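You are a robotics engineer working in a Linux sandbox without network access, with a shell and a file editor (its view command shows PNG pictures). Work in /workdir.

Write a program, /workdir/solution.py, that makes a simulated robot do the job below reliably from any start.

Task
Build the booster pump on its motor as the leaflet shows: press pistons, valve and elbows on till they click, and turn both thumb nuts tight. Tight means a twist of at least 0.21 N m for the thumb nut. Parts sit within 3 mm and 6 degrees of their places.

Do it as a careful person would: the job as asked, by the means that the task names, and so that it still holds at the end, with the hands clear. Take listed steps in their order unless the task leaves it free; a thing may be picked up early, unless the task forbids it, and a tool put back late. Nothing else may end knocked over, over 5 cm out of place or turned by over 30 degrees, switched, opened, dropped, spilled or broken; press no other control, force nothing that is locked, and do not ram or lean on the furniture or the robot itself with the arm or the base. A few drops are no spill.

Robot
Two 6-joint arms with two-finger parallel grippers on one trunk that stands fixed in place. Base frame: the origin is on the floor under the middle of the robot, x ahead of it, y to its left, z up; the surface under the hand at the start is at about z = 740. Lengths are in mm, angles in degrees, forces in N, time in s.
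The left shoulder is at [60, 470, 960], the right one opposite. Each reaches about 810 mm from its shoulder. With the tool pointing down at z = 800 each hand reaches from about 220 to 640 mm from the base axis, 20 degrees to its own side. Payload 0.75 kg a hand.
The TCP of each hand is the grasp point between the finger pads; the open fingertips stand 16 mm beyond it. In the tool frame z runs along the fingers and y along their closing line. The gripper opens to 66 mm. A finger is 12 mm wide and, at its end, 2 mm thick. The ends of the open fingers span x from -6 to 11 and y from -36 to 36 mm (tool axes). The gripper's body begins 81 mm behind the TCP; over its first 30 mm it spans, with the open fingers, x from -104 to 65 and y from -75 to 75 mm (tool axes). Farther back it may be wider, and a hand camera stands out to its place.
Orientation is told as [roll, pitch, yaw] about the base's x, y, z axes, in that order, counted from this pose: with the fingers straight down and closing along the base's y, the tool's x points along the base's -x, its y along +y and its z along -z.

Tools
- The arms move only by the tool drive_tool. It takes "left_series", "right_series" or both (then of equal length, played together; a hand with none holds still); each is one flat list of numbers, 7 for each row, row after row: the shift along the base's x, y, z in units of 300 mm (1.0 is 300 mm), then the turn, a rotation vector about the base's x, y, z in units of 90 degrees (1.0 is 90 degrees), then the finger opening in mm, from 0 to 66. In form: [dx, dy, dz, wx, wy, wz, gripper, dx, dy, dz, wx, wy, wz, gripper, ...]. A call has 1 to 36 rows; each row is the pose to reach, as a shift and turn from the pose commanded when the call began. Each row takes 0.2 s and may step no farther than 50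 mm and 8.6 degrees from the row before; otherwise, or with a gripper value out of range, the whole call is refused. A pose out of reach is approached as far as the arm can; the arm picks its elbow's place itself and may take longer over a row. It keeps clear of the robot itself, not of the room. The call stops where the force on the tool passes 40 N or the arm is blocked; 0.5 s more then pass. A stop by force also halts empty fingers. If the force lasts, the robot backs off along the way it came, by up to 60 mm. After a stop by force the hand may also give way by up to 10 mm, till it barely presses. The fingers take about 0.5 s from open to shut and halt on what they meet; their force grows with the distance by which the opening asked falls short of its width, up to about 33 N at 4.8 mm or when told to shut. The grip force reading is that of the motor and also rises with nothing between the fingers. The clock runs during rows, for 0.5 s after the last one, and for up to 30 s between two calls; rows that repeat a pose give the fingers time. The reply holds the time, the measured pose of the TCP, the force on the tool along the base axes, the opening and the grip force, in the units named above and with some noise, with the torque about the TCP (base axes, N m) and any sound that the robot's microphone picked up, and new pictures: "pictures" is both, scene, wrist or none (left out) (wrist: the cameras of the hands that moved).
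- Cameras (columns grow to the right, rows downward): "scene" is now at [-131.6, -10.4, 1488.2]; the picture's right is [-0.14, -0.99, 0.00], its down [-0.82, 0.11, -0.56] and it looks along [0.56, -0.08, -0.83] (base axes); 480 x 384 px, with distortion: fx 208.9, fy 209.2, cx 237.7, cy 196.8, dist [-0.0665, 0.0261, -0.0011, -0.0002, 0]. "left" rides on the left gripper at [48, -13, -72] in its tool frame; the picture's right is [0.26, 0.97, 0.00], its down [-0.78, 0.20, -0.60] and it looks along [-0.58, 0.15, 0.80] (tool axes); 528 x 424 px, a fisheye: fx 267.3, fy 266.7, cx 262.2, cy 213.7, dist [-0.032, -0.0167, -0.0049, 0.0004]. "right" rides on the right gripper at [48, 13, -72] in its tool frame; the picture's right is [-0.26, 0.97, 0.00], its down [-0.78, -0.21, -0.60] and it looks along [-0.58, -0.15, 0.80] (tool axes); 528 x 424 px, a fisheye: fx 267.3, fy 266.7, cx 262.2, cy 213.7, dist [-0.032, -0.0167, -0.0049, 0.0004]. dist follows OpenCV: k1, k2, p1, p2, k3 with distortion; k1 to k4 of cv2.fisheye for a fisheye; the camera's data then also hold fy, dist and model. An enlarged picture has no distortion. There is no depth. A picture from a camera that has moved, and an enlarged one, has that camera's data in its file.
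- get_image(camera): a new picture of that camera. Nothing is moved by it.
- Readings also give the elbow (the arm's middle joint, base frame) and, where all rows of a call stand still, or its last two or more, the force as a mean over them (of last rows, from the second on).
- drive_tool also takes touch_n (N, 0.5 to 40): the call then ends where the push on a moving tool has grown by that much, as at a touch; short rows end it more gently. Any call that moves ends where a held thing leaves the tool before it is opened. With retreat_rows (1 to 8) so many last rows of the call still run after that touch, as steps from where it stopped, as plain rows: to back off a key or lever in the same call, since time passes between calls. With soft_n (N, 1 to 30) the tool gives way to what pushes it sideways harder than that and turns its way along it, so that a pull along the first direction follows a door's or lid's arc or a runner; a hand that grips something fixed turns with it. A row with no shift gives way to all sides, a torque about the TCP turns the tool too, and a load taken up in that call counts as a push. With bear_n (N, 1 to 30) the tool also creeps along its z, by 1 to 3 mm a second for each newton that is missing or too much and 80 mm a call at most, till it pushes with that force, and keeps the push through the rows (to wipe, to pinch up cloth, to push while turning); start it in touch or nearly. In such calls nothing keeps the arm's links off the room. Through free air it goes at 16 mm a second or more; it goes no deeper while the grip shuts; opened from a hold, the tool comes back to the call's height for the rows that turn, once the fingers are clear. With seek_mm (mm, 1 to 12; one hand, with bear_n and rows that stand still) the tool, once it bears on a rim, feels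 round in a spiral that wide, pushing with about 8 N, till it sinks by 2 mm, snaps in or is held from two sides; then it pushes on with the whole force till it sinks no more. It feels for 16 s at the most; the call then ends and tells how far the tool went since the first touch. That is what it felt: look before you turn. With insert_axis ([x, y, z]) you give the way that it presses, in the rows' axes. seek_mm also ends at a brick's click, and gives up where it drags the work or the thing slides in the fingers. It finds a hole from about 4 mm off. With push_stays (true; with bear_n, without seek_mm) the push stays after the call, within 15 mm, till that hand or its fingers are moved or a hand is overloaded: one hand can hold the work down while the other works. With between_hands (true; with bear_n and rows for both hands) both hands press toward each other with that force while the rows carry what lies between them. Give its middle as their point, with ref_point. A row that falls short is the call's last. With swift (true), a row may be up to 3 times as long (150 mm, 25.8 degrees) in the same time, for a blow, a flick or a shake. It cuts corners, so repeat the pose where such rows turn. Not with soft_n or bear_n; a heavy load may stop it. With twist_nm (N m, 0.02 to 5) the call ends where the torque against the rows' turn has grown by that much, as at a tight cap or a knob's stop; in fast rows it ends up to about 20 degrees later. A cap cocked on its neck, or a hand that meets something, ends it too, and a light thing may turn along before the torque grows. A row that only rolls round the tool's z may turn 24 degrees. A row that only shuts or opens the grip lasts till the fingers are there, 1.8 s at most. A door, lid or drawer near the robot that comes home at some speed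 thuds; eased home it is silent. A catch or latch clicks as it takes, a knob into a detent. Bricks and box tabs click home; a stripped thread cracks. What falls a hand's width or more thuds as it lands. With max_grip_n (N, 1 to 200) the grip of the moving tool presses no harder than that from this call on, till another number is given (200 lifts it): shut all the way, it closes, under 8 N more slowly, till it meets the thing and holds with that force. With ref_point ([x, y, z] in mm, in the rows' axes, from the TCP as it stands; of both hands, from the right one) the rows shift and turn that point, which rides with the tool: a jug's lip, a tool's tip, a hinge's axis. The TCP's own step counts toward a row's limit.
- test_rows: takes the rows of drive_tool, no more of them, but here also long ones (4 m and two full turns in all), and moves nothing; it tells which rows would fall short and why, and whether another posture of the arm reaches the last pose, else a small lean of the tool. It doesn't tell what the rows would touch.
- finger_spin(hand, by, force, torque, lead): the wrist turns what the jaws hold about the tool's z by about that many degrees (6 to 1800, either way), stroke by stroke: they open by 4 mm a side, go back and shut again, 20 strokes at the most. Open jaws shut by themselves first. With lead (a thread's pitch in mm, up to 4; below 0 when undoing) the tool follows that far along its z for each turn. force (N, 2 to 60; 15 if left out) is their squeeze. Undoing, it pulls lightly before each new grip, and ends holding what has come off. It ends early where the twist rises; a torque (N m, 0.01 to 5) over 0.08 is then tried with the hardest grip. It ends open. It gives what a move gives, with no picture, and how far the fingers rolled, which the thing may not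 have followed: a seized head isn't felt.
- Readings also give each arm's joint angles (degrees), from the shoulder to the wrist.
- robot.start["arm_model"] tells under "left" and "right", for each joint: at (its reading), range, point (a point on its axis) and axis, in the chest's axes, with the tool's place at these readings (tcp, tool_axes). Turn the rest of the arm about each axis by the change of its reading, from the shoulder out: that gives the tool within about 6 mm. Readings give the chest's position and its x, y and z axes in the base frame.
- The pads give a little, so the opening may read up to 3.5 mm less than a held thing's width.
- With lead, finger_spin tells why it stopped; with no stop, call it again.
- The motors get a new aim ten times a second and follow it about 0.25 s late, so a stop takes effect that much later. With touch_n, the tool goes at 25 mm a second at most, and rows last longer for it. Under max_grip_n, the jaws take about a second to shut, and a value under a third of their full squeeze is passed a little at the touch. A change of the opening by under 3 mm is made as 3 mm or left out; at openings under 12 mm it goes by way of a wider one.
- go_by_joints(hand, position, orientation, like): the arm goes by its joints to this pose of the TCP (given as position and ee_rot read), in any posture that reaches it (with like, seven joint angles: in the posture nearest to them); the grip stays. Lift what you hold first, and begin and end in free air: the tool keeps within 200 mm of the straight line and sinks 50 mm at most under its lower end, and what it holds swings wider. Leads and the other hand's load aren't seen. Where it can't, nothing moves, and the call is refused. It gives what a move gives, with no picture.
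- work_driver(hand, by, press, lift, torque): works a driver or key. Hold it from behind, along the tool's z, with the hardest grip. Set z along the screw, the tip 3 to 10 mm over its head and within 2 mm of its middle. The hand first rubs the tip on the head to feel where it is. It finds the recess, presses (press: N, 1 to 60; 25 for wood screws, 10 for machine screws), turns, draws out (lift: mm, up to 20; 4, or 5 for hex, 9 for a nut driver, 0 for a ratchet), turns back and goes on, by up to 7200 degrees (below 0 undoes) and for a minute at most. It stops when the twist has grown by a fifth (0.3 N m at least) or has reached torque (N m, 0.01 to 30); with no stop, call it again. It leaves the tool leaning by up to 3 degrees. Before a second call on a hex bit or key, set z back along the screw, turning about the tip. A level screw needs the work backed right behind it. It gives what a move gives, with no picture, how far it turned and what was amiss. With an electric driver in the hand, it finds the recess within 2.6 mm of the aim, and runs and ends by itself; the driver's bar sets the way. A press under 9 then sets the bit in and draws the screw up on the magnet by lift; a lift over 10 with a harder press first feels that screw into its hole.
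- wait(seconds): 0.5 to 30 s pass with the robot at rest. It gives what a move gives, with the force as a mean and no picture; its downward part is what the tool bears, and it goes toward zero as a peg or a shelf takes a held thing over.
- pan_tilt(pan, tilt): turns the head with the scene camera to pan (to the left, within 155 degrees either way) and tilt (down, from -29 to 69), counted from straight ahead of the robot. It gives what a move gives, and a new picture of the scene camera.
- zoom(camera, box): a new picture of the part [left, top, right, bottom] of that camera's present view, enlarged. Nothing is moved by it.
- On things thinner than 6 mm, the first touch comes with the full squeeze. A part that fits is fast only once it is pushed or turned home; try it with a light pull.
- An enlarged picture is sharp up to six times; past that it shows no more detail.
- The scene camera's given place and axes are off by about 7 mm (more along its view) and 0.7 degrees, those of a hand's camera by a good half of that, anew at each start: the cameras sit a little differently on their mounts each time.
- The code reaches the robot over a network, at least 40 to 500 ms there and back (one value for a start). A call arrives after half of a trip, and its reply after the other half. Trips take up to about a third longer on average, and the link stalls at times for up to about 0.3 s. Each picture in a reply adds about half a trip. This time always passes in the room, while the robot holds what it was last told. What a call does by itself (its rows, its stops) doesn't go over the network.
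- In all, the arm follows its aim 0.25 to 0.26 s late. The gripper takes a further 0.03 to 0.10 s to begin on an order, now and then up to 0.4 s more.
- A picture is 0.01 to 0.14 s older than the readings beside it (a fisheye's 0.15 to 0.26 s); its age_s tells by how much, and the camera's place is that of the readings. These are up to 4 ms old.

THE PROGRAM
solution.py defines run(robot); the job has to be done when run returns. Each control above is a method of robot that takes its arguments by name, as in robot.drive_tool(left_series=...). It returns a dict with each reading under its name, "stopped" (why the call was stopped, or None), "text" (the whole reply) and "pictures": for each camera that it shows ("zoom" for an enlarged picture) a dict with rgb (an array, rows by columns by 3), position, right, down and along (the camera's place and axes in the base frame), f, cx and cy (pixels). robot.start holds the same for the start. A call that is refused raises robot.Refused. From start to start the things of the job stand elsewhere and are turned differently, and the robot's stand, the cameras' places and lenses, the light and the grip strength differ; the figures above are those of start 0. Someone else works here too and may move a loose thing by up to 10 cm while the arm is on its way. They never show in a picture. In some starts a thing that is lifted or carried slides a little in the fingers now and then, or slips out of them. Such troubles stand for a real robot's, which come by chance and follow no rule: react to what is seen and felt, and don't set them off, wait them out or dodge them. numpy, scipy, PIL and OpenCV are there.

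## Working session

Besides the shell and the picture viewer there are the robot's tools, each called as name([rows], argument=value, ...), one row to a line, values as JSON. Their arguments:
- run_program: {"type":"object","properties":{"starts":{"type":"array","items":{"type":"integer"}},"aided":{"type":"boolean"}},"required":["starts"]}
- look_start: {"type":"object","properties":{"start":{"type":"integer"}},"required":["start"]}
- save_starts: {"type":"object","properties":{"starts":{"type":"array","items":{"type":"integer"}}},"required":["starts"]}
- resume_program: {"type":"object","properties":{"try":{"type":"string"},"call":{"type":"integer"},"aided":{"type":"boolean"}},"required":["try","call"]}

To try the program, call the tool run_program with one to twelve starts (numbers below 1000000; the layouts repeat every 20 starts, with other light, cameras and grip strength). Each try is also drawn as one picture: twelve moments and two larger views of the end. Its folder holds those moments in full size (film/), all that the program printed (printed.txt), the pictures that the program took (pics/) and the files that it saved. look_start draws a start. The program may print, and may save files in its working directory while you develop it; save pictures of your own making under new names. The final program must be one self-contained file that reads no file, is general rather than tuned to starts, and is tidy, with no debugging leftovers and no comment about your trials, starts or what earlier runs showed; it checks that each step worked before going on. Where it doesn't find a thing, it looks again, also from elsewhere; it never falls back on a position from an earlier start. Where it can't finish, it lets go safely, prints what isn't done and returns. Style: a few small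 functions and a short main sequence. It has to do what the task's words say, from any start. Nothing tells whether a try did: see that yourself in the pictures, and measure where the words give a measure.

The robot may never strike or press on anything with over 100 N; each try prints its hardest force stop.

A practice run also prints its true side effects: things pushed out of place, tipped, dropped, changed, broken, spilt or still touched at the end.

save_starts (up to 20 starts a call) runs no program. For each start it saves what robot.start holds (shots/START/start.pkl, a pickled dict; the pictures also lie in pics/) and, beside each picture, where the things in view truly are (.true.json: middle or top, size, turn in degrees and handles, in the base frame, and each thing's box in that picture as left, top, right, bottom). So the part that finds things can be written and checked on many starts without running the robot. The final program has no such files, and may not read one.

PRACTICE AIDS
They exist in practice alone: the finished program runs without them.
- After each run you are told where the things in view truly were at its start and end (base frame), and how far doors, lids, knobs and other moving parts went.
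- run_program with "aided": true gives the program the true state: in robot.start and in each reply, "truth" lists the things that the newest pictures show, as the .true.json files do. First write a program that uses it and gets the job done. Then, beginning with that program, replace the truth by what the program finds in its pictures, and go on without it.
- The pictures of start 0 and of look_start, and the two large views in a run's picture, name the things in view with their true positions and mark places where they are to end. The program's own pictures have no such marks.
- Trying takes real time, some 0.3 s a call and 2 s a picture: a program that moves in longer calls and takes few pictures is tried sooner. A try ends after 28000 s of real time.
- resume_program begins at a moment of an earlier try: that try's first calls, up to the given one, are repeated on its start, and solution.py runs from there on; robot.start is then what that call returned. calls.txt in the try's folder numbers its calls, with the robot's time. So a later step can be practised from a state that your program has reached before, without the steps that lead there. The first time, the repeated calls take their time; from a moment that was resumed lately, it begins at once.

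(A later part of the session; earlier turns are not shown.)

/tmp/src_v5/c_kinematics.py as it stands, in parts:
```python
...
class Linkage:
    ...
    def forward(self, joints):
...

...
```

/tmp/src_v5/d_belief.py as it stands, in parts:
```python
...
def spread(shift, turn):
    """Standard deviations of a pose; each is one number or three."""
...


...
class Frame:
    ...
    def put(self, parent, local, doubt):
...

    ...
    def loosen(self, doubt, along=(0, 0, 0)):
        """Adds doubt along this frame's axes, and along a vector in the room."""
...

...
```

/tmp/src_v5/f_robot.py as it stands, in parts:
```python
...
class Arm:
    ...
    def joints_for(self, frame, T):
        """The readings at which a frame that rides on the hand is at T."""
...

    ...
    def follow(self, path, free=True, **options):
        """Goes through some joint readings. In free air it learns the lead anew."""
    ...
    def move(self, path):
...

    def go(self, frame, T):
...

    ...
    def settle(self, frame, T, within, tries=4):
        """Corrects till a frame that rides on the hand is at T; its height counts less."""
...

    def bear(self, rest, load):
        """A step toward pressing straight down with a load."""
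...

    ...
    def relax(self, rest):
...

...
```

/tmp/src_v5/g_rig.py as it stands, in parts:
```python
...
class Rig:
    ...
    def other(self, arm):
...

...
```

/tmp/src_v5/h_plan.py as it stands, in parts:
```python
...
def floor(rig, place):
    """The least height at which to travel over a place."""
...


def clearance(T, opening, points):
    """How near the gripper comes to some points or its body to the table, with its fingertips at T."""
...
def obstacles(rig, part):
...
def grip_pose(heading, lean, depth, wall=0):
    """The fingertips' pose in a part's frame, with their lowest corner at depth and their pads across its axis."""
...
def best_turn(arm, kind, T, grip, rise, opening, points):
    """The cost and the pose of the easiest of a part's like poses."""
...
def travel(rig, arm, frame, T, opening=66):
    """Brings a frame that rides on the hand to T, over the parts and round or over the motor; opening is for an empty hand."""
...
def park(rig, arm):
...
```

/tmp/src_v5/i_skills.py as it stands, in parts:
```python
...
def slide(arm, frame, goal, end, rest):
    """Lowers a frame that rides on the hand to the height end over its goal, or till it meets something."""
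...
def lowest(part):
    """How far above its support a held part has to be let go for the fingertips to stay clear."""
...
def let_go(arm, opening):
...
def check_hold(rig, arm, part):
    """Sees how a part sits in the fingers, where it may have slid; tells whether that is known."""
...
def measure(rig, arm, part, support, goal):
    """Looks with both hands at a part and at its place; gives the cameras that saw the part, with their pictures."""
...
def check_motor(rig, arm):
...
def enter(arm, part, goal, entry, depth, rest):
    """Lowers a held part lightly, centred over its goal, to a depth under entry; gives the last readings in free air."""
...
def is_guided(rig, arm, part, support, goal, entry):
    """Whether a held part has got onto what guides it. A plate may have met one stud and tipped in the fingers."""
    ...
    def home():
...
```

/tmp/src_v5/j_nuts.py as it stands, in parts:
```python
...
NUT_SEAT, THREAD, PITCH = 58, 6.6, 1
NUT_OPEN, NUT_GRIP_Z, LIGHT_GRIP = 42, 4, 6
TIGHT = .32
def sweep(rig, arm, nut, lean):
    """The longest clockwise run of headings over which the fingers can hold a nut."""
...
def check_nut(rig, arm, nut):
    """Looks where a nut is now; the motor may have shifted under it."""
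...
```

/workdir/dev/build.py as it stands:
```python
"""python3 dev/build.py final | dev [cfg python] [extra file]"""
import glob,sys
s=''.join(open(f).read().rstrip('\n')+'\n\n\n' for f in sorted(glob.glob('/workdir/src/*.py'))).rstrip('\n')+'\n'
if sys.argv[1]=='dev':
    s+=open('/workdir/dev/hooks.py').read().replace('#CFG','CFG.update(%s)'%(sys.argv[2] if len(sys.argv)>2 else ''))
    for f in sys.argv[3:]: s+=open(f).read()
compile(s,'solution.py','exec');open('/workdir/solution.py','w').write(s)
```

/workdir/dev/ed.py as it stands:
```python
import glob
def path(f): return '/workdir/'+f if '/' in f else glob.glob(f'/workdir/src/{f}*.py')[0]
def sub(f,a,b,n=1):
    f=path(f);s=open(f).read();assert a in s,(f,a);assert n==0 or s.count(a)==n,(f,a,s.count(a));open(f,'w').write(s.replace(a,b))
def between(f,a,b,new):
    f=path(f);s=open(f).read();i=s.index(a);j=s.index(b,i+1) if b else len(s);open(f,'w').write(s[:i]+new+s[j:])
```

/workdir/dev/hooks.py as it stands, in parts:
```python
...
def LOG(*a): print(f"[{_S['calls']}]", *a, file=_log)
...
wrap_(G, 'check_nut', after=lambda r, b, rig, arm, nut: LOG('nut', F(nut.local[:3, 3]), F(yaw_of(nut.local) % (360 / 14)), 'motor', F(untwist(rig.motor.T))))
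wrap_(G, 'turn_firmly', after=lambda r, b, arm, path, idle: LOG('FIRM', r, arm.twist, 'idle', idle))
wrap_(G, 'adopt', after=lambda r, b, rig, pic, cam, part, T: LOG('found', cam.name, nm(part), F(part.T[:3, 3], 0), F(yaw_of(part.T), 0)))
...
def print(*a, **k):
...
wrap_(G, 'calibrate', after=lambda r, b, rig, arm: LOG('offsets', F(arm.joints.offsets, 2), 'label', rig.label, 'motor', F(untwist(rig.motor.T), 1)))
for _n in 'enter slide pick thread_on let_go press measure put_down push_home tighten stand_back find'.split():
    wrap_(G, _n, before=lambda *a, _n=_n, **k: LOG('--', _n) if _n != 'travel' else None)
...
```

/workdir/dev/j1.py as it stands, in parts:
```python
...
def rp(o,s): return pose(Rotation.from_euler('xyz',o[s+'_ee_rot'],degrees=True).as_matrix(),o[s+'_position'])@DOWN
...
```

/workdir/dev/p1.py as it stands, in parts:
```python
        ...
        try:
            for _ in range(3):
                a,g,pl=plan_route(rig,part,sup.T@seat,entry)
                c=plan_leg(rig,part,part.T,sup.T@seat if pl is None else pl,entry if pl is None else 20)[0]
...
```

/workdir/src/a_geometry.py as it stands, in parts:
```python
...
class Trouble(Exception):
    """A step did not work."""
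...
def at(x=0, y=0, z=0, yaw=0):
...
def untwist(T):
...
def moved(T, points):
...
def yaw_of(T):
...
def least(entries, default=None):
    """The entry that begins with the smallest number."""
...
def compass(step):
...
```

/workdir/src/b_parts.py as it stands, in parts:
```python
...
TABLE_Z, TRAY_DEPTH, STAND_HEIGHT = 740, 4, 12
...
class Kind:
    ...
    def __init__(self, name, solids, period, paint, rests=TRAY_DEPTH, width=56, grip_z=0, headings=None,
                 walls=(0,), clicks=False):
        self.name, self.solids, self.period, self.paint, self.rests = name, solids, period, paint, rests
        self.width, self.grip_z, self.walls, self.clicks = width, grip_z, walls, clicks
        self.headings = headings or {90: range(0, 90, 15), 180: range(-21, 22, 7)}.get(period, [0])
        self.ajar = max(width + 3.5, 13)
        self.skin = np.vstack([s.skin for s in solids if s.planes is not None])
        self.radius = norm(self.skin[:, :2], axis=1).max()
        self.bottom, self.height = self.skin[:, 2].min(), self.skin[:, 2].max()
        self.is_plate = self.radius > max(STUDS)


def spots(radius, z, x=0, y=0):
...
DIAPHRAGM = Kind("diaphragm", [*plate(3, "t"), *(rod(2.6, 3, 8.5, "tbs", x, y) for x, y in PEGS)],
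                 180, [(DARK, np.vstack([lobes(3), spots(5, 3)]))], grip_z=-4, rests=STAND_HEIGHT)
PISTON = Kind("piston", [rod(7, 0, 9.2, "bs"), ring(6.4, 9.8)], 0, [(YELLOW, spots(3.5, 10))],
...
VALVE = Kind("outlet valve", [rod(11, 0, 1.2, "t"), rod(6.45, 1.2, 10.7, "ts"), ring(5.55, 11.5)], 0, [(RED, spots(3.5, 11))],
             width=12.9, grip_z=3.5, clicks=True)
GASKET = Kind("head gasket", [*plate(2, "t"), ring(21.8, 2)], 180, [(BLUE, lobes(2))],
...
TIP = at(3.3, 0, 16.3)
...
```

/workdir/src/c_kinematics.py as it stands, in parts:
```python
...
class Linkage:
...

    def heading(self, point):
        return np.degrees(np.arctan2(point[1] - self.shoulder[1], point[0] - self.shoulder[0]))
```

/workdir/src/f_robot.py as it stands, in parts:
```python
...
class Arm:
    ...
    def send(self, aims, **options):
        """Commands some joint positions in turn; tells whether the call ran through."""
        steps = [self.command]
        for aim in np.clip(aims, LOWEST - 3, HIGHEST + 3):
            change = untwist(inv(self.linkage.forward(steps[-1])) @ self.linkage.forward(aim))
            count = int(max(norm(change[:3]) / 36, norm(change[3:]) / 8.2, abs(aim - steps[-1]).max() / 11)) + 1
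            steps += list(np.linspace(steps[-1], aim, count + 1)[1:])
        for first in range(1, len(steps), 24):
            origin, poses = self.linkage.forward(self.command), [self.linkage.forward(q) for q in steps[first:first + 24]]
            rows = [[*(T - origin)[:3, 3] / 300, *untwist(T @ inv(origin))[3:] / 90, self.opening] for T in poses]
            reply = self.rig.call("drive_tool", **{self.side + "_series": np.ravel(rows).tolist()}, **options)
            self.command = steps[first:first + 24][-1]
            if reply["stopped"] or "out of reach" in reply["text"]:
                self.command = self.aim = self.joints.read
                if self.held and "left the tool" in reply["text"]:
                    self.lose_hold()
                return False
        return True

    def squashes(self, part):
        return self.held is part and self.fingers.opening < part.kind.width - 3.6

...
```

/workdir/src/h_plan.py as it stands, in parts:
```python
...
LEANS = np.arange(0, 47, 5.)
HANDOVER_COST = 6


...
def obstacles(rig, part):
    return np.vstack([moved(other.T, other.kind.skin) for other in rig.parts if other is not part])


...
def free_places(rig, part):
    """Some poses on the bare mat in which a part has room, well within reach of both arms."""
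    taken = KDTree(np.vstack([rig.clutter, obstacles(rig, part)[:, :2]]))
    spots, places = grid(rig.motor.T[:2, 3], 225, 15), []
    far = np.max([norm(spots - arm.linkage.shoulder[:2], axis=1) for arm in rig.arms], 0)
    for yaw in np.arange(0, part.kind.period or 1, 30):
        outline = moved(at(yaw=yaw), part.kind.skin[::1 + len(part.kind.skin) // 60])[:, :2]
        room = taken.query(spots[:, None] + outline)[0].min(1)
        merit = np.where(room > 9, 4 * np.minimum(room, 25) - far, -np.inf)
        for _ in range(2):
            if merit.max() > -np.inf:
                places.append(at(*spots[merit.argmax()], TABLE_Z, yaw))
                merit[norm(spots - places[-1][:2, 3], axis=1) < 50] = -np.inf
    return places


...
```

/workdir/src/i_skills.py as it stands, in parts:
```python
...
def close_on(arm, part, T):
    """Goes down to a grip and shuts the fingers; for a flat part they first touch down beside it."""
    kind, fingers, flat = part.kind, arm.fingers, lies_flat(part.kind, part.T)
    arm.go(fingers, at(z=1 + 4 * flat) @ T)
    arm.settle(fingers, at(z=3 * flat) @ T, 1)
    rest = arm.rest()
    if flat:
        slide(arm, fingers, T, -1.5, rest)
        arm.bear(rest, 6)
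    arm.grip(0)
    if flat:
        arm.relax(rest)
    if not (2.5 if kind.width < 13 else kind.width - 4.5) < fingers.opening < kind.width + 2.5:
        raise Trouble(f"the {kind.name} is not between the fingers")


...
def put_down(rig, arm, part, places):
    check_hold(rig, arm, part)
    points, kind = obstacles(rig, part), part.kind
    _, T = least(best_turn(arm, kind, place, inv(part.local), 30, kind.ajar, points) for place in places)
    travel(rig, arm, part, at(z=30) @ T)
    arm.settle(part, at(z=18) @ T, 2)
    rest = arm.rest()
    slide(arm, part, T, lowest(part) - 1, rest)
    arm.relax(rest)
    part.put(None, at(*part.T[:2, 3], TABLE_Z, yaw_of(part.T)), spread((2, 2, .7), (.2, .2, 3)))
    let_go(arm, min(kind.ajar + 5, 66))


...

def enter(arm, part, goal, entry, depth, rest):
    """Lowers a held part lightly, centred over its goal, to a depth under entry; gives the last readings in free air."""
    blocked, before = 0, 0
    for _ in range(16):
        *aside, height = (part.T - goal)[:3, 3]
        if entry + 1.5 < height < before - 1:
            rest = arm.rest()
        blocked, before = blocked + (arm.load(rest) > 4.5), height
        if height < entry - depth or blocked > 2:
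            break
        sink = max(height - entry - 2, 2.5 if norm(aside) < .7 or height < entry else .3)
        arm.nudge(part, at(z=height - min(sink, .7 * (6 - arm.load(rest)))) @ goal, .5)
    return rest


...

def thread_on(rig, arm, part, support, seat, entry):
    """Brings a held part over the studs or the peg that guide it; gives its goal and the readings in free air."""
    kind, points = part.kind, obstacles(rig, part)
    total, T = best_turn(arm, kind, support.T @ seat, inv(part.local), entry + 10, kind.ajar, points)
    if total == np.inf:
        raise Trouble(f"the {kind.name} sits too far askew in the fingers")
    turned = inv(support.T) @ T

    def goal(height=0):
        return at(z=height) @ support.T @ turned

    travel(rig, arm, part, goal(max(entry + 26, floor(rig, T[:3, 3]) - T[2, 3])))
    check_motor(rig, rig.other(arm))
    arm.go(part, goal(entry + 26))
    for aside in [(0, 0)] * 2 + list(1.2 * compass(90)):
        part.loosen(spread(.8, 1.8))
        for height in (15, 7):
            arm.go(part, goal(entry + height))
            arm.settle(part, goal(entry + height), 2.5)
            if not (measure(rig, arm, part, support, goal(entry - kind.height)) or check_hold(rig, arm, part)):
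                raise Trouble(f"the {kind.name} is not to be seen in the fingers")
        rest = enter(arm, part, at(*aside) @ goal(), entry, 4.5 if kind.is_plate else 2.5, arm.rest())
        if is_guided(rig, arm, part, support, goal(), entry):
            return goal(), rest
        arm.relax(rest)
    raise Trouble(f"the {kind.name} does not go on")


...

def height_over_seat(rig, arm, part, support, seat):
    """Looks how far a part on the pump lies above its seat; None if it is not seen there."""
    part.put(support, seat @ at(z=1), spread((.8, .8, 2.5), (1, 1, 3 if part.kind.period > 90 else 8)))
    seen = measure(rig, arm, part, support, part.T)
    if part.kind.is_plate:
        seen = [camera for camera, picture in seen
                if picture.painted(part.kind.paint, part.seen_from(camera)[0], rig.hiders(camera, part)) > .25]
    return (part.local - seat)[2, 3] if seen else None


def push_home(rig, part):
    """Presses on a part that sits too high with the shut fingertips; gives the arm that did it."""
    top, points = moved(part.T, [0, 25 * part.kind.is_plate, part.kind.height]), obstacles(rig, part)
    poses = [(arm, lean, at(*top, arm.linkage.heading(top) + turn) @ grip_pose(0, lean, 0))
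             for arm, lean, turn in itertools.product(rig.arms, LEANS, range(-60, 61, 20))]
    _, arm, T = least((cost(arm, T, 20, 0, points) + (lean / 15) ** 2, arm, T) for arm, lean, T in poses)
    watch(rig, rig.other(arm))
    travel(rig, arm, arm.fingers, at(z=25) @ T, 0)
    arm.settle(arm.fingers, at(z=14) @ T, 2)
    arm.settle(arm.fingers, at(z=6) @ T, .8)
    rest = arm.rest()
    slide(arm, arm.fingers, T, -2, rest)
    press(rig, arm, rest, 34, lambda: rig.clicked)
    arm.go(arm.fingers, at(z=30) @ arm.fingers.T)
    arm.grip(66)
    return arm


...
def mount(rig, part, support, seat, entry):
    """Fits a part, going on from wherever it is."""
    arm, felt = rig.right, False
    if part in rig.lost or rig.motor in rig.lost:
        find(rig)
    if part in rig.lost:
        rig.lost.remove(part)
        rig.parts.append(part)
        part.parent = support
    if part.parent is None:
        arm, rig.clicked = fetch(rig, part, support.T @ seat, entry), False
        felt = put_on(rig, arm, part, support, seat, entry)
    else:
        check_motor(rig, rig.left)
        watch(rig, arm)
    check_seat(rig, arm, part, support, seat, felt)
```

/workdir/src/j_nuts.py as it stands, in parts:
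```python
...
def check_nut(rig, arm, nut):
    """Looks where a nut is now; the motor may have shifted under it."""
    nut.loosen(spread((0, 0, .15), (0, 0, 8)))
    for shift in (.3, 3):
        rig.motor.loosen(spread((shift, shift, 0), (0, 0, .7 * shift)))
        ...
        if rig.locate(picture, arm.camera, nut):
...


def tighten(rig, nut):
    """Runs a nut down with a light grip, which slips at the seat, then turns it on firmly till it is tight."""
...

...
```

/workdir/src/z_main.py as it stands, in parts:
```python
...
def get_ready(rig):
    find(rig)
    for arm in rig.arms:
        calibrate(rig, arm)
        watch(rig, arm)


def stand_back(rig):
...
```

```bash
cd /workdir/dev && cat > /tmp/e3.py <<'EOF'
from ed import *
# soft parts
sub('b', 'walls=(0,), clicks=False):', 'walls=(0,), clicks=False, soft=False):')
sub('b', 'self.width, self.grip_z, self.walls, self.clicks = width, grip_z, walls, clicks', 'self.width, self.grip_z, self.walls, self.clicks, self.soft = width, grip_z, walls, clicks, soft')
sub('b', 'grip_z=-4, rests=STAND_HEIGHT)', 'grip_z=-4, rests=STAND_HEIGHT, soft=True)')
sub('b', 'width=12.9, grip_z=3.5, clicks=True)', 'width=12.9, grip_z=3.5, clicks=True, soft=True)')
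sub('f', 'return self.held is part and self.fingers', 'return self.held is part and part.kind.soft and self.fingers')
sub('i', '(2.5 if kind.width < 13 else kind.width - 4.5) < fingers.opening', 'max(.3 * kind.width if kind.soft else kind.width - 4.5, 2.5) < fingers.opening')
# rows
sub('c', '''    def heading(self, point):''', '''    def steps(self, start, goal):
        """Joint positions from start to goal, near enough to each other for one row each."""
        change = untwist(inv(self.forward(start)) @ self.forward(goal))
        count = int(max(norm(change[:3]) / 36, norm(change[3:]) / 8.2, abs(goal - start).max() / 11)) + 1
        stations = np.linspace(start, goal, count + 1)
        return [goal] if count == 1 else [step for pair in zip(stations, stations[1:]) for step in self.steps(*pair)]

    def heading(self, point):''')
between('f', '            change = untwist(inv(self.linkage.forward(steps[-1]))', '        for first in range', '''            steps += self.linkage.steps(steps[-1], aim)
''')
# deck
sub('h', 'HANDOVER_COST = 6', 'HANDOVER_COST = 6\nDECK_EDGE = np.linspace((197, -600, 820), (197, 600, 820), 150)')
sub('h', 'return np.vstack([moved(other.T, other.kind.skin) for other in rig.parts if other is not part])', 'return np.vstack([DECK_EDGE] + [moved(other.T, other.kind.skin) for other in rig.parts if other is not part])')
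# put_down
sub('i', '''    _, T = least(best_turn(arm, kind, place, inv(part.local), 30, kind.ajar, points) for place in places)
''', '''    total, T = least((best_turn(arm, kind, place, inv(part.local), 30, kind.ajar, points) for place in places), (np.inf, None))
    if total == np.inf:
        raise Trouble(f"there is no place to put the {kind.name} down")
''')
sub('i', '''    arm.relax(rest)
    part.put(None''', '''    arm.relax(rest)
    if part.T[2, 3] > TABLE_Z + lowest(part) + 10:
        raise Trouble(f"the {kind.name} does not reach the mat")
    part.put(None''')
sub('i', '''    for _ in range(3):
        arm, grip, place''', '''    for arm in rig.arms:
        if arm.held is part:
            return arm
    for _ in range(3):
        arm, grip, place''')
sub('i', '    if part.parent is None:\n', '    if part.parent is not support:\n')
between('i', 'def thread_on', 'def height_over_seat', '''def bring_over(rig, arm, part, support, seat, entry):
    """Carries a held part over its seat; gives that of the seat's like poses which suits the arm best."""
    check_hold(rig, arm, part)
    total, T = best_turn(arm, part.kind, support.T @ seat, inv(part.local), entry + 10, part.kind.ajar, obstacles(rig, part))
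    if total == np.inf:
        raise Trouble(f"the {part.kind.name} sits too far askew in the fingers")
    turned = inv(support.T) @ T
    travel(rig, arm, part, at(z=max(entry + 26, floor(rig, T[:3, 3]) - T[2, 3])) @ T)
    check_motor(rig, rig.other(arm))
    arm.go(part, at(z=entry + 26) @ support.T @ turned)
    return turned


def line_up(rig, arm, part, support, seat, entry):
    """Brings a held part close over the studs or the peg that will guide it, looking on the way."""
    part.loosen(spread(.8, 1.8))
    for height in (15, 7):
        over = at(z=entry + height) @ support.T @ seat
        arm.go(part, over)
        arm.settle(part, over, 2.5)
        if not (measure(rig, arm, part, support, at(z=-height - part.kind.height) @ over) or check_hold(rig, arm, part)):
            raise Trouble(f"the {part.kind.name} is not to be seen in the fingers")


def press(arm, rest, most, done):
    """Presses straight down, harder and harder, till done."""
    for load in (*range(6, most, 4), most, most):
        if done():
            break
        arm.bear(rest, load)
    arm.relax(rest)


def put_on(rig, arm, part, support, seat, entry):
    """Seats a held part and lets it go; tells whether it was felt to go home."""
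    kind, turned = part.kind, bring_over(rig, arm, part, support, seat, entry)

    def gap():
        return (part.T - support.T @ turned)[2, 3] - lowest(part)

    for aside in [(0, 0)] * 2 + list(1.2 * compass(90)):
        line_up(rig, arm, part, support, turned, entry)
        rest = enter(arm, part, at(*aside) @ support.T @ turned, entry, 4.5 if kind.is_plate else 2.5)
        if not is_guided(rig, arm, part, support, support.T @ turned, entry):
            arm.relax(rest)
            continue
        slide(arm, part, support.T @ turned, lowest(part), rest)
        press(arm, rest, 14 if kind.is_plate else 30, lambda: rig.clicked if kind.clicks else gap() < 1)
        if gap() < 6:
            felt = rig.clicked if kind.clicks else gap() < 2
            part.put(support, seat, spread(1, 1))
            let_go(arm, kind.ajar)
            return felt
    raise Trouble(f"the {kind.name} does not go on")


''')
sub('i', 'def enter(arm, part, goal, entry, depth, rest):', 'def enter(arm, part, goal, entry, depth):')
sub('i', '    blocked, before = 0, 0\n', '    blocked, before, rest = 0, 0, arm.rest()\n')
sub('i', 'press(rig, arm, rest, 34', 'press(arm, rest, 34')
# nuts
between('j', 'def tighten', None, '''def plan_turning(rig, nut):
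    """The arm, its grip and the headings of a stroke: long strokes count, and a small lean."""
    sweeps = [(arm, lean, sweep(rig, arm, nut, lean)) for arm, lean in itertools.product(rig.arms, np.arange(0, 56, 5))]
    _, arm, lean, headings = least((lean / 3.5 - min(len(run), 28) - 99 * (len(run) > 8), arm, lean, run) for arm, lean, run in sweeps)
    if len(headings) < 5:
        raise Trouble("no hand has room to turn the thumb nut")
    return arm, grip_pose(0, lean, NUT_GRIP_Z), np.array(headings)


def around_nut(nut, grip, heading, rise=0):
    return at(*nut.T[:3, 3] + [0, 0, rise], heading) @ grip


def arc(arm, nut, grip, headings, rise):
    return [arm.joints_for(arm.fingers, around_nut(nut, grip, heading, rise)) for heading in headings]


def turn_lightly(arm, nut, grip, headings):
    """One stroke with a grip that slips once the nut is down; it keeps the fingers level with the nut."""
    arm.grip(0, LIGHT_GRIP)
    rise = -1
    for stations in np.array_split(headings[1:], 1 + len(headings) // 10):
        if not arm.follow(arc(arm, nut, grip, stations, rise), free=False):
            return
        rise -= np.clip(.8 * (arm.fingers.T - around_nut(nut, grip, stations[-1]))[2, 3], -2, 2)


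def turn_firmly(arm, nut, grip, headings, idle):
    """One stroke in small steps with the full grip; tells whether the twist grew enough over that of a running nut."""
    arm.grip(0)
    for joints in arc(arm, nut, grip, np.arange(headings[0], headings[-1], -3)[1:], -.5):
        if not arm.follow([joints], free=False):
            return False
        if arm.twist > TIGHT + max(idle, .05):
            return True
    return False


def turn_back(rig, arm, nut, grip, headings):
    """Opens the fingers, goes back to the beginning of a stroke and looks at the nut."""
    arm.grip(NUT_OPEN)
    turned = (headings[0] - yaw_of(arm.fingers.T @ inv(grip)) + 30) % 360 - 30
    arm.move(arc(arm, nut, grip, headings[headings >= headings[0] - max(turned, 0)][::-1], 1))
    check_nut(rig, arm, nut)
    arm.settle(arm.fingers, around_nut(nut, grip, headings[0]), 1.5, 3)


def tighten(rig, nut):
    """Runs a nut down lightly till it sinks no more, then turns it on firmly till it is tight."""
    arm, grip, headings = plan_turning(rig, nut)
    check_motor(rig, rig.other(arm))
    park(rig, rig.other(arm))
    travel(rig, arm, arm.fingers, around_nut(nut, grip, headings[0], 25), NUT_OPEN)
    check_nut(rig, arm, nut)
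    arm.settle(arm.fingers, around_nut(nut, grip, headings[0], 16), 2.5)
    arm.go(arm.fingers, around_nut(nut, grip, headings[0], 3))
    arm.settle(arm.fingers, around_nut(nut, grip, headings[0]), 1.5, 3)
    turns = np.ptp(headings) / 360
    heights, twists, lately = [nut.local[2, 3]], [], int(np.ceil(.7 / turns))
    while len(heights) <= lately or heights[-1] > NUT_SEAT + 2.5 or heights[-1 - lately] - heights[-1] > .3 * PITCH:
        if len(heights) * turns * PITCH > 2 * THREAD:
            raise Trouble("the thumb nut does not run down")
        turn_lightly(arm, nut, grip, headings)
        twists.append(arm.twist)
        nut.local = nut.local @ at(z=-min(.8 * PITCH * turns, heights[-1] - NUT_SEAT))
        turn_back(rig, arm, nut, grip, headings)
        heights.append(nut.local[2, 3])
    for _ in range(int(np.ceil(2 / turns))):
        if turn_firmly(arm, nut, grip, headings, np.median(twists)):
            return let_go(arm, NUT_OPEN)
        turn_back(rig, arm, nut, grip, headings)
    raise Trouble("the thumb nut does not get tight")
''')
sub('j', 'nut.loosen(spread((0, 0, .15), (0, 0, 8)))', 'nut.loosen(spread((0, 0, .3), (0, 0, 8)))')
sub('dev/hooks.py', "lambda r, b, arm, path, idle: LOG('FIRM'", "lambda r, b, arm, nut, grip, headings, idle: LOG('FIRM'")
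sub('dev/hooks.py', "'enter slide pick thread_on", "'enter slide pick bring_over line_up")
EOF
./py /tmp/e3.py && python3 build.py dev && for r in 037_start20 037_start29; do grep -E "\] nut|tighten" ../runs/$r/log.txt | sed -E 's/^\[[0-9]+\] nut \([-0-9.]+ [-0-9.]+ ([0-9.]+)\).*/\1/' | tr '\n' ' '; echo; done; cat > /tmp/d3.py <<'EOF'
from j1 import *
L=load('037_start20');T=rp(L[919][2],'right')@TIP;print('919',clearance(T,20,DECK_EDGE), moved(T,[0,0,-216]))
EOF
./py /tmp/d3.py; (timeout 500 ./py p1.py 0 1 2 3 4 5 6 7 8 9 > /tmp/p_a.txt & timeout 500 ./py p1.py 10 11 12 13 14 15 16 17 18 19 > /tmp/p_b.txt & wait); cat /tmp/p_a.txt /tmp/p_b.txt | sed -E 's/ca:.*(dr:)/\1/; s/ pi:[a-z0-9/]+//g; s/ ou:[a-z0-9/]+//' | cut -c1-190
```

```text
[576] -- tighten 64.8 64.0 63.2 62.5 61.7 60.9 59.9 59.0 [750] -- tighten 64.5 64.1 63.7 63.3 62.9 62.6 62.2 61.9 61.5 61.2 60.8 60.4 60.0 59.7 59.3 59.0 58.7 
[621] -- tighten 64.8 64.1 63.1 62.1 61.2 60.3 59.4 58.7 [836] -- tighten 64.5 64.4 64.3 64.0 63.7 63.3 62.9 62.6 62.2 62.0 61.7 61.4 61.3 61.0 60.5 60.0 59.8 60.0 59.6 59.0 58.9 58.5 58.6 
919 8.282029150314656 [148.95  35.32 964.2 ]
 0 dr:l3/15 di:l4/10 va:l2/10 he:l2/10 pu:r6/20 th:r2/15[l300/0] th:r2/15[r135/25] el:r5/30 el:r1/0>l2/15 44s
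 1 dr:l3/10 di:l4/10 va:l2/10 he:l2/10 pu:r12/45 th:r3/20[l120/30] th:r2/20[l300/0] el:r1/10>l2/15 el:r7/40 40s
 2 dr:l6/40 di:l10/40 va:l11/45 he:l5/30 pu:r2/10 th:r1/0[r300/0] th:r1/15[r150/25] el:r2/5 el:r3/15 21s
 3 dr:l4/15 di:l4/15 va:l2/15 he:l2/15 pu:r11/40 th:r3/25[l300/0] th:r4/35[l120/35] el:r5/40 el:r1/0>l2/15 33s
 4 dr:l5/35 di:l7/35 va:l6/35 he:l5/30 pu:r3/20 th:r1/10[r165/10] th:r3/25[r120/35] el:r3/25 el:r3/20 17s
 5 dr:l6/40 di:l8/40 va:l7/40 he:l6/35 pu:r5/35 th:r3/25[r120/35] th:r5/45[l105/35] el:r6/45 el:r4/35 11s
 6 dr:l5/40 di:l8/40 va:l6/40 he:l8/45 pu:r4/35>l5/40 th:r3/25[r120/35] th:r2/25[r105/30] el:r3/15>l4/45 el:r2/15>l4/40 31s
 7 dr:l5/25 di:l7/25 va:l5/25 he:l4/20 pu:r4/30 th:r4/40[l135/25] th:r2/20[r135/30] el:r3/30 el:r4/35 16s
 8 dr:l5/30 di:l7/30 va:l5/30 he:l4/25 pu:r2/0 th:r1/0[r300/0] th:r1/0[r300/0] el:r2/5 el:r2/0 28s
 9 dr:l7/40 di:l9/40 va:l8/40 he:l5/25 pu:r2/15 th:r3/25[l120/30] th:r1/0[r300/0] el:r2/15 el:r2/15 19s
10 dr:l1/0>r2/15 di:l10/45 va:l1/0>r2/15 he:l6/20 pu:r2/15 th:r3/25[r120/35] th:r1/5[r300/0] el:r2/20 el:r2/15 38s
11 dr:l7/10 di:l7/25 va:l4/15 he:l3/10 pu:r2/0 th:r1/0[r300/0] th:r1/10[r165/5] el:r2/0 el:r2/5 32s
12 dr:l0/0>r2/20 di:l0/0>r5/20 va:l0/0>r3/20 he:l1/0>r3/25 pu:r2/20 th:r1/10[r150/10] th:r3/30[r105/40] el:r3/20 el:r3/25 36s
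13 dr:l6/40 di:l8/40 va:l9/45 he:l6/35 pu:r2/5 th:r1/0[r300/0] th:r1/10[r150/10] el:r2/5 el:r3/20 21s
14 dr:l3/15 di:l4/15 va:l3/15 he:l3/15 pu:r5/30 th:r3/20[l300/0] th:r2/15[r135/25] el:r5/30 el:r12/45 22s
15 dr:l1/10>r4/35 di:l1/10>r6/35 va:l1/10>r4/35 he:l1/15>r4/30 pu:r4/30 th:r5/45[r75/45] th:r2/20[r135/35] el:r4/35 el:r4/30 33s
16 dr:l6/40 di:l8/40 va:l7/35 he:l6/35 pu:r4/30 th:r2/20[r135/30] th:r4/35[l120/45] el:r5/35 el:r4/30 13s
17 dr:l1/10>r2/15 di:r8/40 va:l1/10>r3/15 he:l1/15>r2/5 pu:r2/15 th:r1/5[r300/0] th:r2/15[r135/25] el:r3/20 el:r2/15 39s
18 dr:l1/0>r2/5 di:l9/40 va:l13/45 he:l8/25 pu:r2/5 th:r1/0[r300/0] th:r2/10[r150/15] el:r2/5 el:r2/10 28s
19 dr:l1/10>r3/15 di:l1/10>r5/15 va:l1/10>r3/15 he:l1/10>r2/5 pu:r3/15 th:r2/15[r150/25] th:r1/10[r300/0] el:r2/10 el:r4/25 40s
```

```bash
cd /workdir/dev && cat > /tmp/e4.py <<'EOF'
from ed import *
sub('j','int(np.ceil(2 / turns))','int(np.ceil(3 / turns))')
sub('h','merit = np.where(room > 9, 4','merit = np.where((room > 9) & (spots[:, 0] > DECK_EDGE[0, 0] + 120), 4')
EOF
./py /tmp/e4.py && timeout 200 ./py p1.py 0 | cut -c1-200 && python3 build.py dev
```

```text
 0 ca:r4/20 wo:r3/15 dr:l3/15 di:l4/10 pi:r3/10 pi:r5/30 pi:r3/10 pi:r6/20 va:l2/10 ou:r2/10 he:l2/10 pu:r6/20 th:r2/15[l300/0] th:r2/15[r135/25] el:r5/30 el:r2/5>l3/20 41s
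```

run_program(starts=[21,46,52,35])

```text
start 21: the program ran to its end; ended at 468 s after 305 calls; force stops 0; side effects: none; picture: runs/039_start21/film.png
truly, at the start (base frame, mm): pump motor middle [419.0, 19.0, 832.0], turned 150.0 degrees; cam bearing middle [360.0, -257.0, 750.0], turned -4.0 degrees; wobble plate middle [496.0, -304.0, 752.0], turned -4.0 degrees; drive housing middle [342.0, 333.0, 754.0], turned -10.0 degrees; diaphragm middle [323.0, 230.0, 756.0], turned -10.0 degrees; valve plate middle [466.0, 310.0, 754.0], turned -10.0 degrees; head gasket middle [447.0, 208.0, 753.0], turned -10.0 degrees; pump head middle [470.0, -228.0, 762.0], turned -4.0 degrees; piston middle [314.0, -202.0, 749.0], turned -94.0 degrees; piston middle [310.0, -254.0, 749.0], turned -94.0 degrees; piston middle [307.0, -306.0, 749.0], turned -94.0 degrees; piston middle [304.0, -358.0, 749.0], turned -94.0 degrees; outlet valve middle [364.0, -205.0, 750.0], turned -94.0 degrees; thumb nut middle [357.0, -309.0, 751.0], turned 86.0 degrees; pump elbow middle [420.0, -304.0, 761.0], turned -94.0 degrees; thumb nut middle [354.0, -361.0, 751.0], turned 86.0 degrees
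truly, at the end (base frame, mm): pump motor middle [409.0, 15.0, 832.0], turned 142.0 degrees; cam bearing middle [409.0, 15.0, 858.0], turned 119.0 degrees; wobble plate middle [408.0, 15.0, 864.0], turned 34.0 degrees; drive housing middle [409.0, 15.0, 862.0], turned 142.0 degrees; diaphragm middle [428.0, 26.0, 905.0], turned -69.0 degrees; valve plate middle [465.0, 311.0, 754.0], turned -10.0 degrees; head gasket middle [447.0, 208.0, 753.0], turned -10.0 degrees; pump head middle [470.0, -228.0, 762.0], turned -4.0 degrees; piston middle [314.0, -202.0, 749.0], turned -94.0 degrees; piston middle [310.0, -254.0, 749.0], turned -94.0 degrees; piston middle [307.0, -306.0, 749.0], turned -94.0 degrees; piston middle [304.0, -358.0, 749.0], turned -94.0 degrees; outlet valve middle [364.0, -205.0, 750.0], turned -94.0 degrees; thumb nut middle [357.0, -309.0, 751.0], turned 86.0 degrees; pump elbow middle [420.0, -304.0, 761.0], turned -94.0 degrees; thumb nut middle [354.0, -361.0, 751.0], turned 86.0 degrees
Trouble: the diaphragm is not to be seen in the fingers.
Trouble: there is no place to put the diaphragm down.
Trouble: the left arm was stopped.
Trouble: the left arm was stopped.
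Trouble: the diaphragm slipped out of the fingers.
Trouble: the left arm was stopped.
Trouble: the right arm was stopped.
Trouble: the diaphragm is not on the pump.
FAILED at step 3 diaphragm

start 46: the program ran to its end; ended at 310 s after 249 calls; force stops 0; side effects: bp diaphragm is still touched; picture: runs/039_start46/film.png
truly, at the start (base frame, mm): pump motor middle [512.0, -41.0, 832.0], turned -44.0 degrees; cam bearing middle [493.0, -260.0, 750.0], turned 1.0 degrees; wobble plate middle [632.0, -296.0, 752.0], turned 1.0 degrees; drive housing middle [479.0, 332.0, 754.0], turned 2.0 degrees; diaphragm middle [483.0, 228.0, 756.0], turned 2.0 degrees; valve plate middle [605.0, 337.0, 754.0], turned 2.0 degrees; head gasket middle [609.0, 233.0, 753.0], turned 2.0 degrees; pump head middle [601.0, -223.0, 762.0], turned 1.0 degrees; piston middle [443.0, -209.0, 749.0], turned -89.0 degrees; piston middle [443.0, -261.0, 749.0], turned -89.0 degrees; piston middle [444.0, -313.0, 749.0], turned -89.0 degrees; piston middle [445.0, -365.0, 749.0], turned -89.0 degrees; outlet valve middle [493.0, -208.0, 750.0], turned -89.0 degrees; thumb nut middle [494.0, -312.0, 751.0], turned 91.0 degrees; pump elbow middle [557.0, -302.0, 761.0], turned -89.0 degrees; thumb nut middle [495.0, -364.0, 751.0], turned 91.0 degrees
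truly, at the end (base frame, mm): pump motor middle [568.0, 3.0, 832.0], turned -53.0 degrees; cam bearing middle [568.0, 3.0, 858.0], turned 127.0 degrees; wobble plate middle [568.0, 3.0, 864.0], turned -53.0 degrees; drive housing middle [568.0, 3.0, 862.0], turned 127.0 degrees; diaphragm middle [556.0, 14.0, 1168.0], turned -64.0 degrees; valve plate middle [605.0, 337.0, 754.0], turned 2.0 degrees; head gasket middle [608.0, 233.0, 753.0], turned 2.0 degrees; pump head middle [601.0, -223.0, 762.0], turned 1.0 degrees; piston middle [443.0, -209.0, 749.0], turned -89.0 degrees; piston middle [443.0, -261.0, 749.0], turned -89.0 degrees; piston middle [444.0, -313.0, 749.0], turned -89.0 degrees; piston middle [445.0, -365.0, 749.0], turned -89.0 degrees; outlet valve middle [493.0, -208.0, 750.0], turned -89.0 degrees; thumb nut middle [494.0, -312.0, 751.0], turned 91.0 degrees; pump elbow middle [557.0, -302.0, 761.0], turned -89.0 degrees; thumb nut middle [495.0, -364.0, 751.0], turned 91.0 degrees
Trouble: the diaphragm is not to be seen in the fingers.
Trouble: the left arm was stopped.
Trouble: there is no place to put the diaphragm down.
Trouble: the left arm was stopped.
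Trouble: the left arm was stopped.
Trouble: the diaphragm sits too far askew in the fingers.
Trouble: the left arm was stopped.
Trouble: the left arm was stopped.
Trouble: the left arm was stopped.
Trouble: the left arm was stopped.
Trouble: the diaphragm sits too far askew in the fingers.
Trouble: the left arm was stopped.
Trouble: the left arm was stopped.
Trouble: the left arm was stopped.
Trouble: the left arm was stopped.
Trouble: the diaphragm sits too far askew in the fingers.
Trouble: the left arm was stopped.
Trouble: the left arm was stopped.
Trouble: the left arm was stopped.
Trouble: the left arm was stopped.
FAILED at step 3 diaphragm
Trouble: the left arm was stopped.
Trouble: the left arm was stopped.
Trouble: there is no place to put the diaphragm down.
Trouble: the left arm was stopped.

start 52: the program ran to its end; ended at 755 s after 499 calls; force stops 0; side effects: none; picture: runs/039_start52/film.png
truly, at the start (base frame, mm): pump motor middle [519.0, -68.0, 832.0], turned 20.0 degrees; cam bearing middle [467.0, -259.0, 750.0], turned -2.0 degrees; wobble plate middle [603.0, -303.0, 752.0], turned -2.0 degrees; drive housing middle [434.0, 341.0, 754.0], turned -2.0 degrees; diaphragm middle [430.0, 237.0, 756.0], turned -2.0 degrees; valve plate middle [560.0, 336.0, 754.0], turned -2.0 degrees; head gasket middle [556.0, 232.0, 753.0], turned -2.0 degrees; pump head middle [577.0, -228.0, 762.0], turned -2.0 degrees; piston middle [419.0, -205.0, 749.0], turned -92.0 degrees; piston middle [417.0, -257.0, 749.0], turned -92.0 degrees; piston middle [415.0, -309.0, 749.0], turned -92.0 degrees; piston middle [413.0, -361.0, 749.0], turned -92.0 degrees; outlet valve middle [469.0, -207.0, 750.0], turned -92.0 degrees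; thumb nut middle [465.0, -311.0, 751.0], turned 88.0 degrees; pump elbow middle [528.0, -305.0, 761.0], turned -92.0 degrees; thumb nut middle [463.0, -363.0, 751.0], turned 88.0 degrees
truly, at the end (base frame, mm): pump motor middle [519.0, -68.0, 832.0], turned 20.0 degrees; cam bearing middle [519.0, -68.0, 858.0], turned 32.0 degrees; wobble plate middle [519.0, -68.0, 864.0], turned 20.0 degrees; drive housing middle [519.0, -67.0, 862.0], turned -160.0 degrees; diaphragm middle [495.0, -68.0, 899.0], turned 175.0 degrees; valve plate middle [558.0, 337.0, 754.0], turned -3.0 degrees; head gasket middle [554.0, 233.0, 753.0], turned -3.0 degrees; pump head middle [577.0, -228.0, 762.0], turned -2.0 degrees; piston middle [419.0, -205.0, 749.0], turned -92.0 degrees; piston middle [417.0, -257.0, 749.0], turned -92.0 degrees; piston middle [415.0, -309.0, 749.0], turned -92.0 degrees; piston middle [413.0, -361.0, 749.0], turned -92.0 degrees; outlet valve middle [469.0, -207.0, 750.0], turned -92.0 degrees; thumb nut middle [465.0, -311.0, 751.0], turned 88.0 degrees; pump elbow middle [528.0, -305.0, 761.0], turned -92.0 degrees; thumb nut middle [463.0, -363.0, 751.0], turned 88.0 degrees
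Trouble: the diaphragm does not go on.
Trouble: the diaphragm slipped out of the fingers.
Trouble: the left arm was stopped.
Trouble: the right arm was stopped.
FAILED at step 3 diaphragm

start 35: the program ran to its end; ended at 1003 s after 761 calls; force stops 0; side effects: none; picture: runs/039_start35/film.png
truly, at the start (base frame, mm): pump motor middle [541.0, -32.0, 832.0], turned -151.0 degrees; cam bearing middle [511.0, -303.0, 750.0], turned 4.0 degrees; wobble plate middle [652.0, -332.0, 752.0], turned 4.0 degrees; drive housing middle [489.0, 296.0, 754.0], turned -6.0 degrees; diaphragm middle [477.0, 193.0, 756.0], turned -6.0 degrees; valve plate middle [614.0, 282.0, 754.0], turned -6.0 degrees; head gasket middle [602.0, 179.0, 753.0], turned -6.0 degrees; pump head middle [617.0, -260.0, 762.0], turned 4.0 degrees; piston middle [458.0, -255.0, 749.0], turned -86.0 degrees; piston middle [461.0, -307.0, 749.0], turned -86.0 degrees; piston middle [465.0, -358.0, 749.0], turned -86.0 degrees; piston middle [468.0, -410.0, 749.0], turned -86.0 degrees; outlet valve middle [508.0, -251.0, 750.0], turned -86.0 degrees; thumb nut middle [515.0, -355.0, 751.0], turned 94.0 degrees; pump elbow middle [577.0, -342.0, 761.0], turned -86.0 degrees; thumb nut middle [518.0, -407.0, 751.0], turned 94.0 degrees
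truly, at the end (base frame, mm): pump motor middle [541.0, -32.0, 832.0], turned -151.0 degrees; wobble plate middle [542.0, -31.0, 864.0], turned 29.0 degrees; drive housing middle [540.0, -31.0, 862.0], turned -151.0 degrees; diaphragm middle [456.0, 58.0, 744.0], turned -115.0 degrees; valve plate middle [613.0, 282.0, 754.0], turned -7.0 degrees; head gasket middle [601.0, 179.0, 753.0], turned -7.0 degrees; pump head middle [617.0, -260.0, 762.0], turned 4.0 degrees; piston middle [458.0, -255.0, 749.0], turned -86.0 degrees; piston middle [461.0, -307.0, 749.0], turned -86.0 degrees; piston middle [465.0, -358.0, 749.0], turned -86.0 degrees; piston middle [468.0, -410.0, 749.0], turned -86.0 degrees; outlet valve middle [508.0, -251.0, 750.0], turned -86.0 degrees; thumb nut middle [515.0, -355.0, 751.0], turned 94.0 degrees; pump elbow middle [577.0, -342.0, 761.0], turned -86.0 degrees; thumb nut middle [518.0, -407.0, 751.0], turned 94.0 degrees; pump elbow middle [611.0, -398.0, 761.0], turned -86.0 degrees
Trouble: there is no place to put the diaphragm down.
Trouble: the diaphragm does not go on.
Trouble: the diaphragm does not go on.
Trouble: the diaphragm does not go on.
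FAILED at step 3 diaphragm
```

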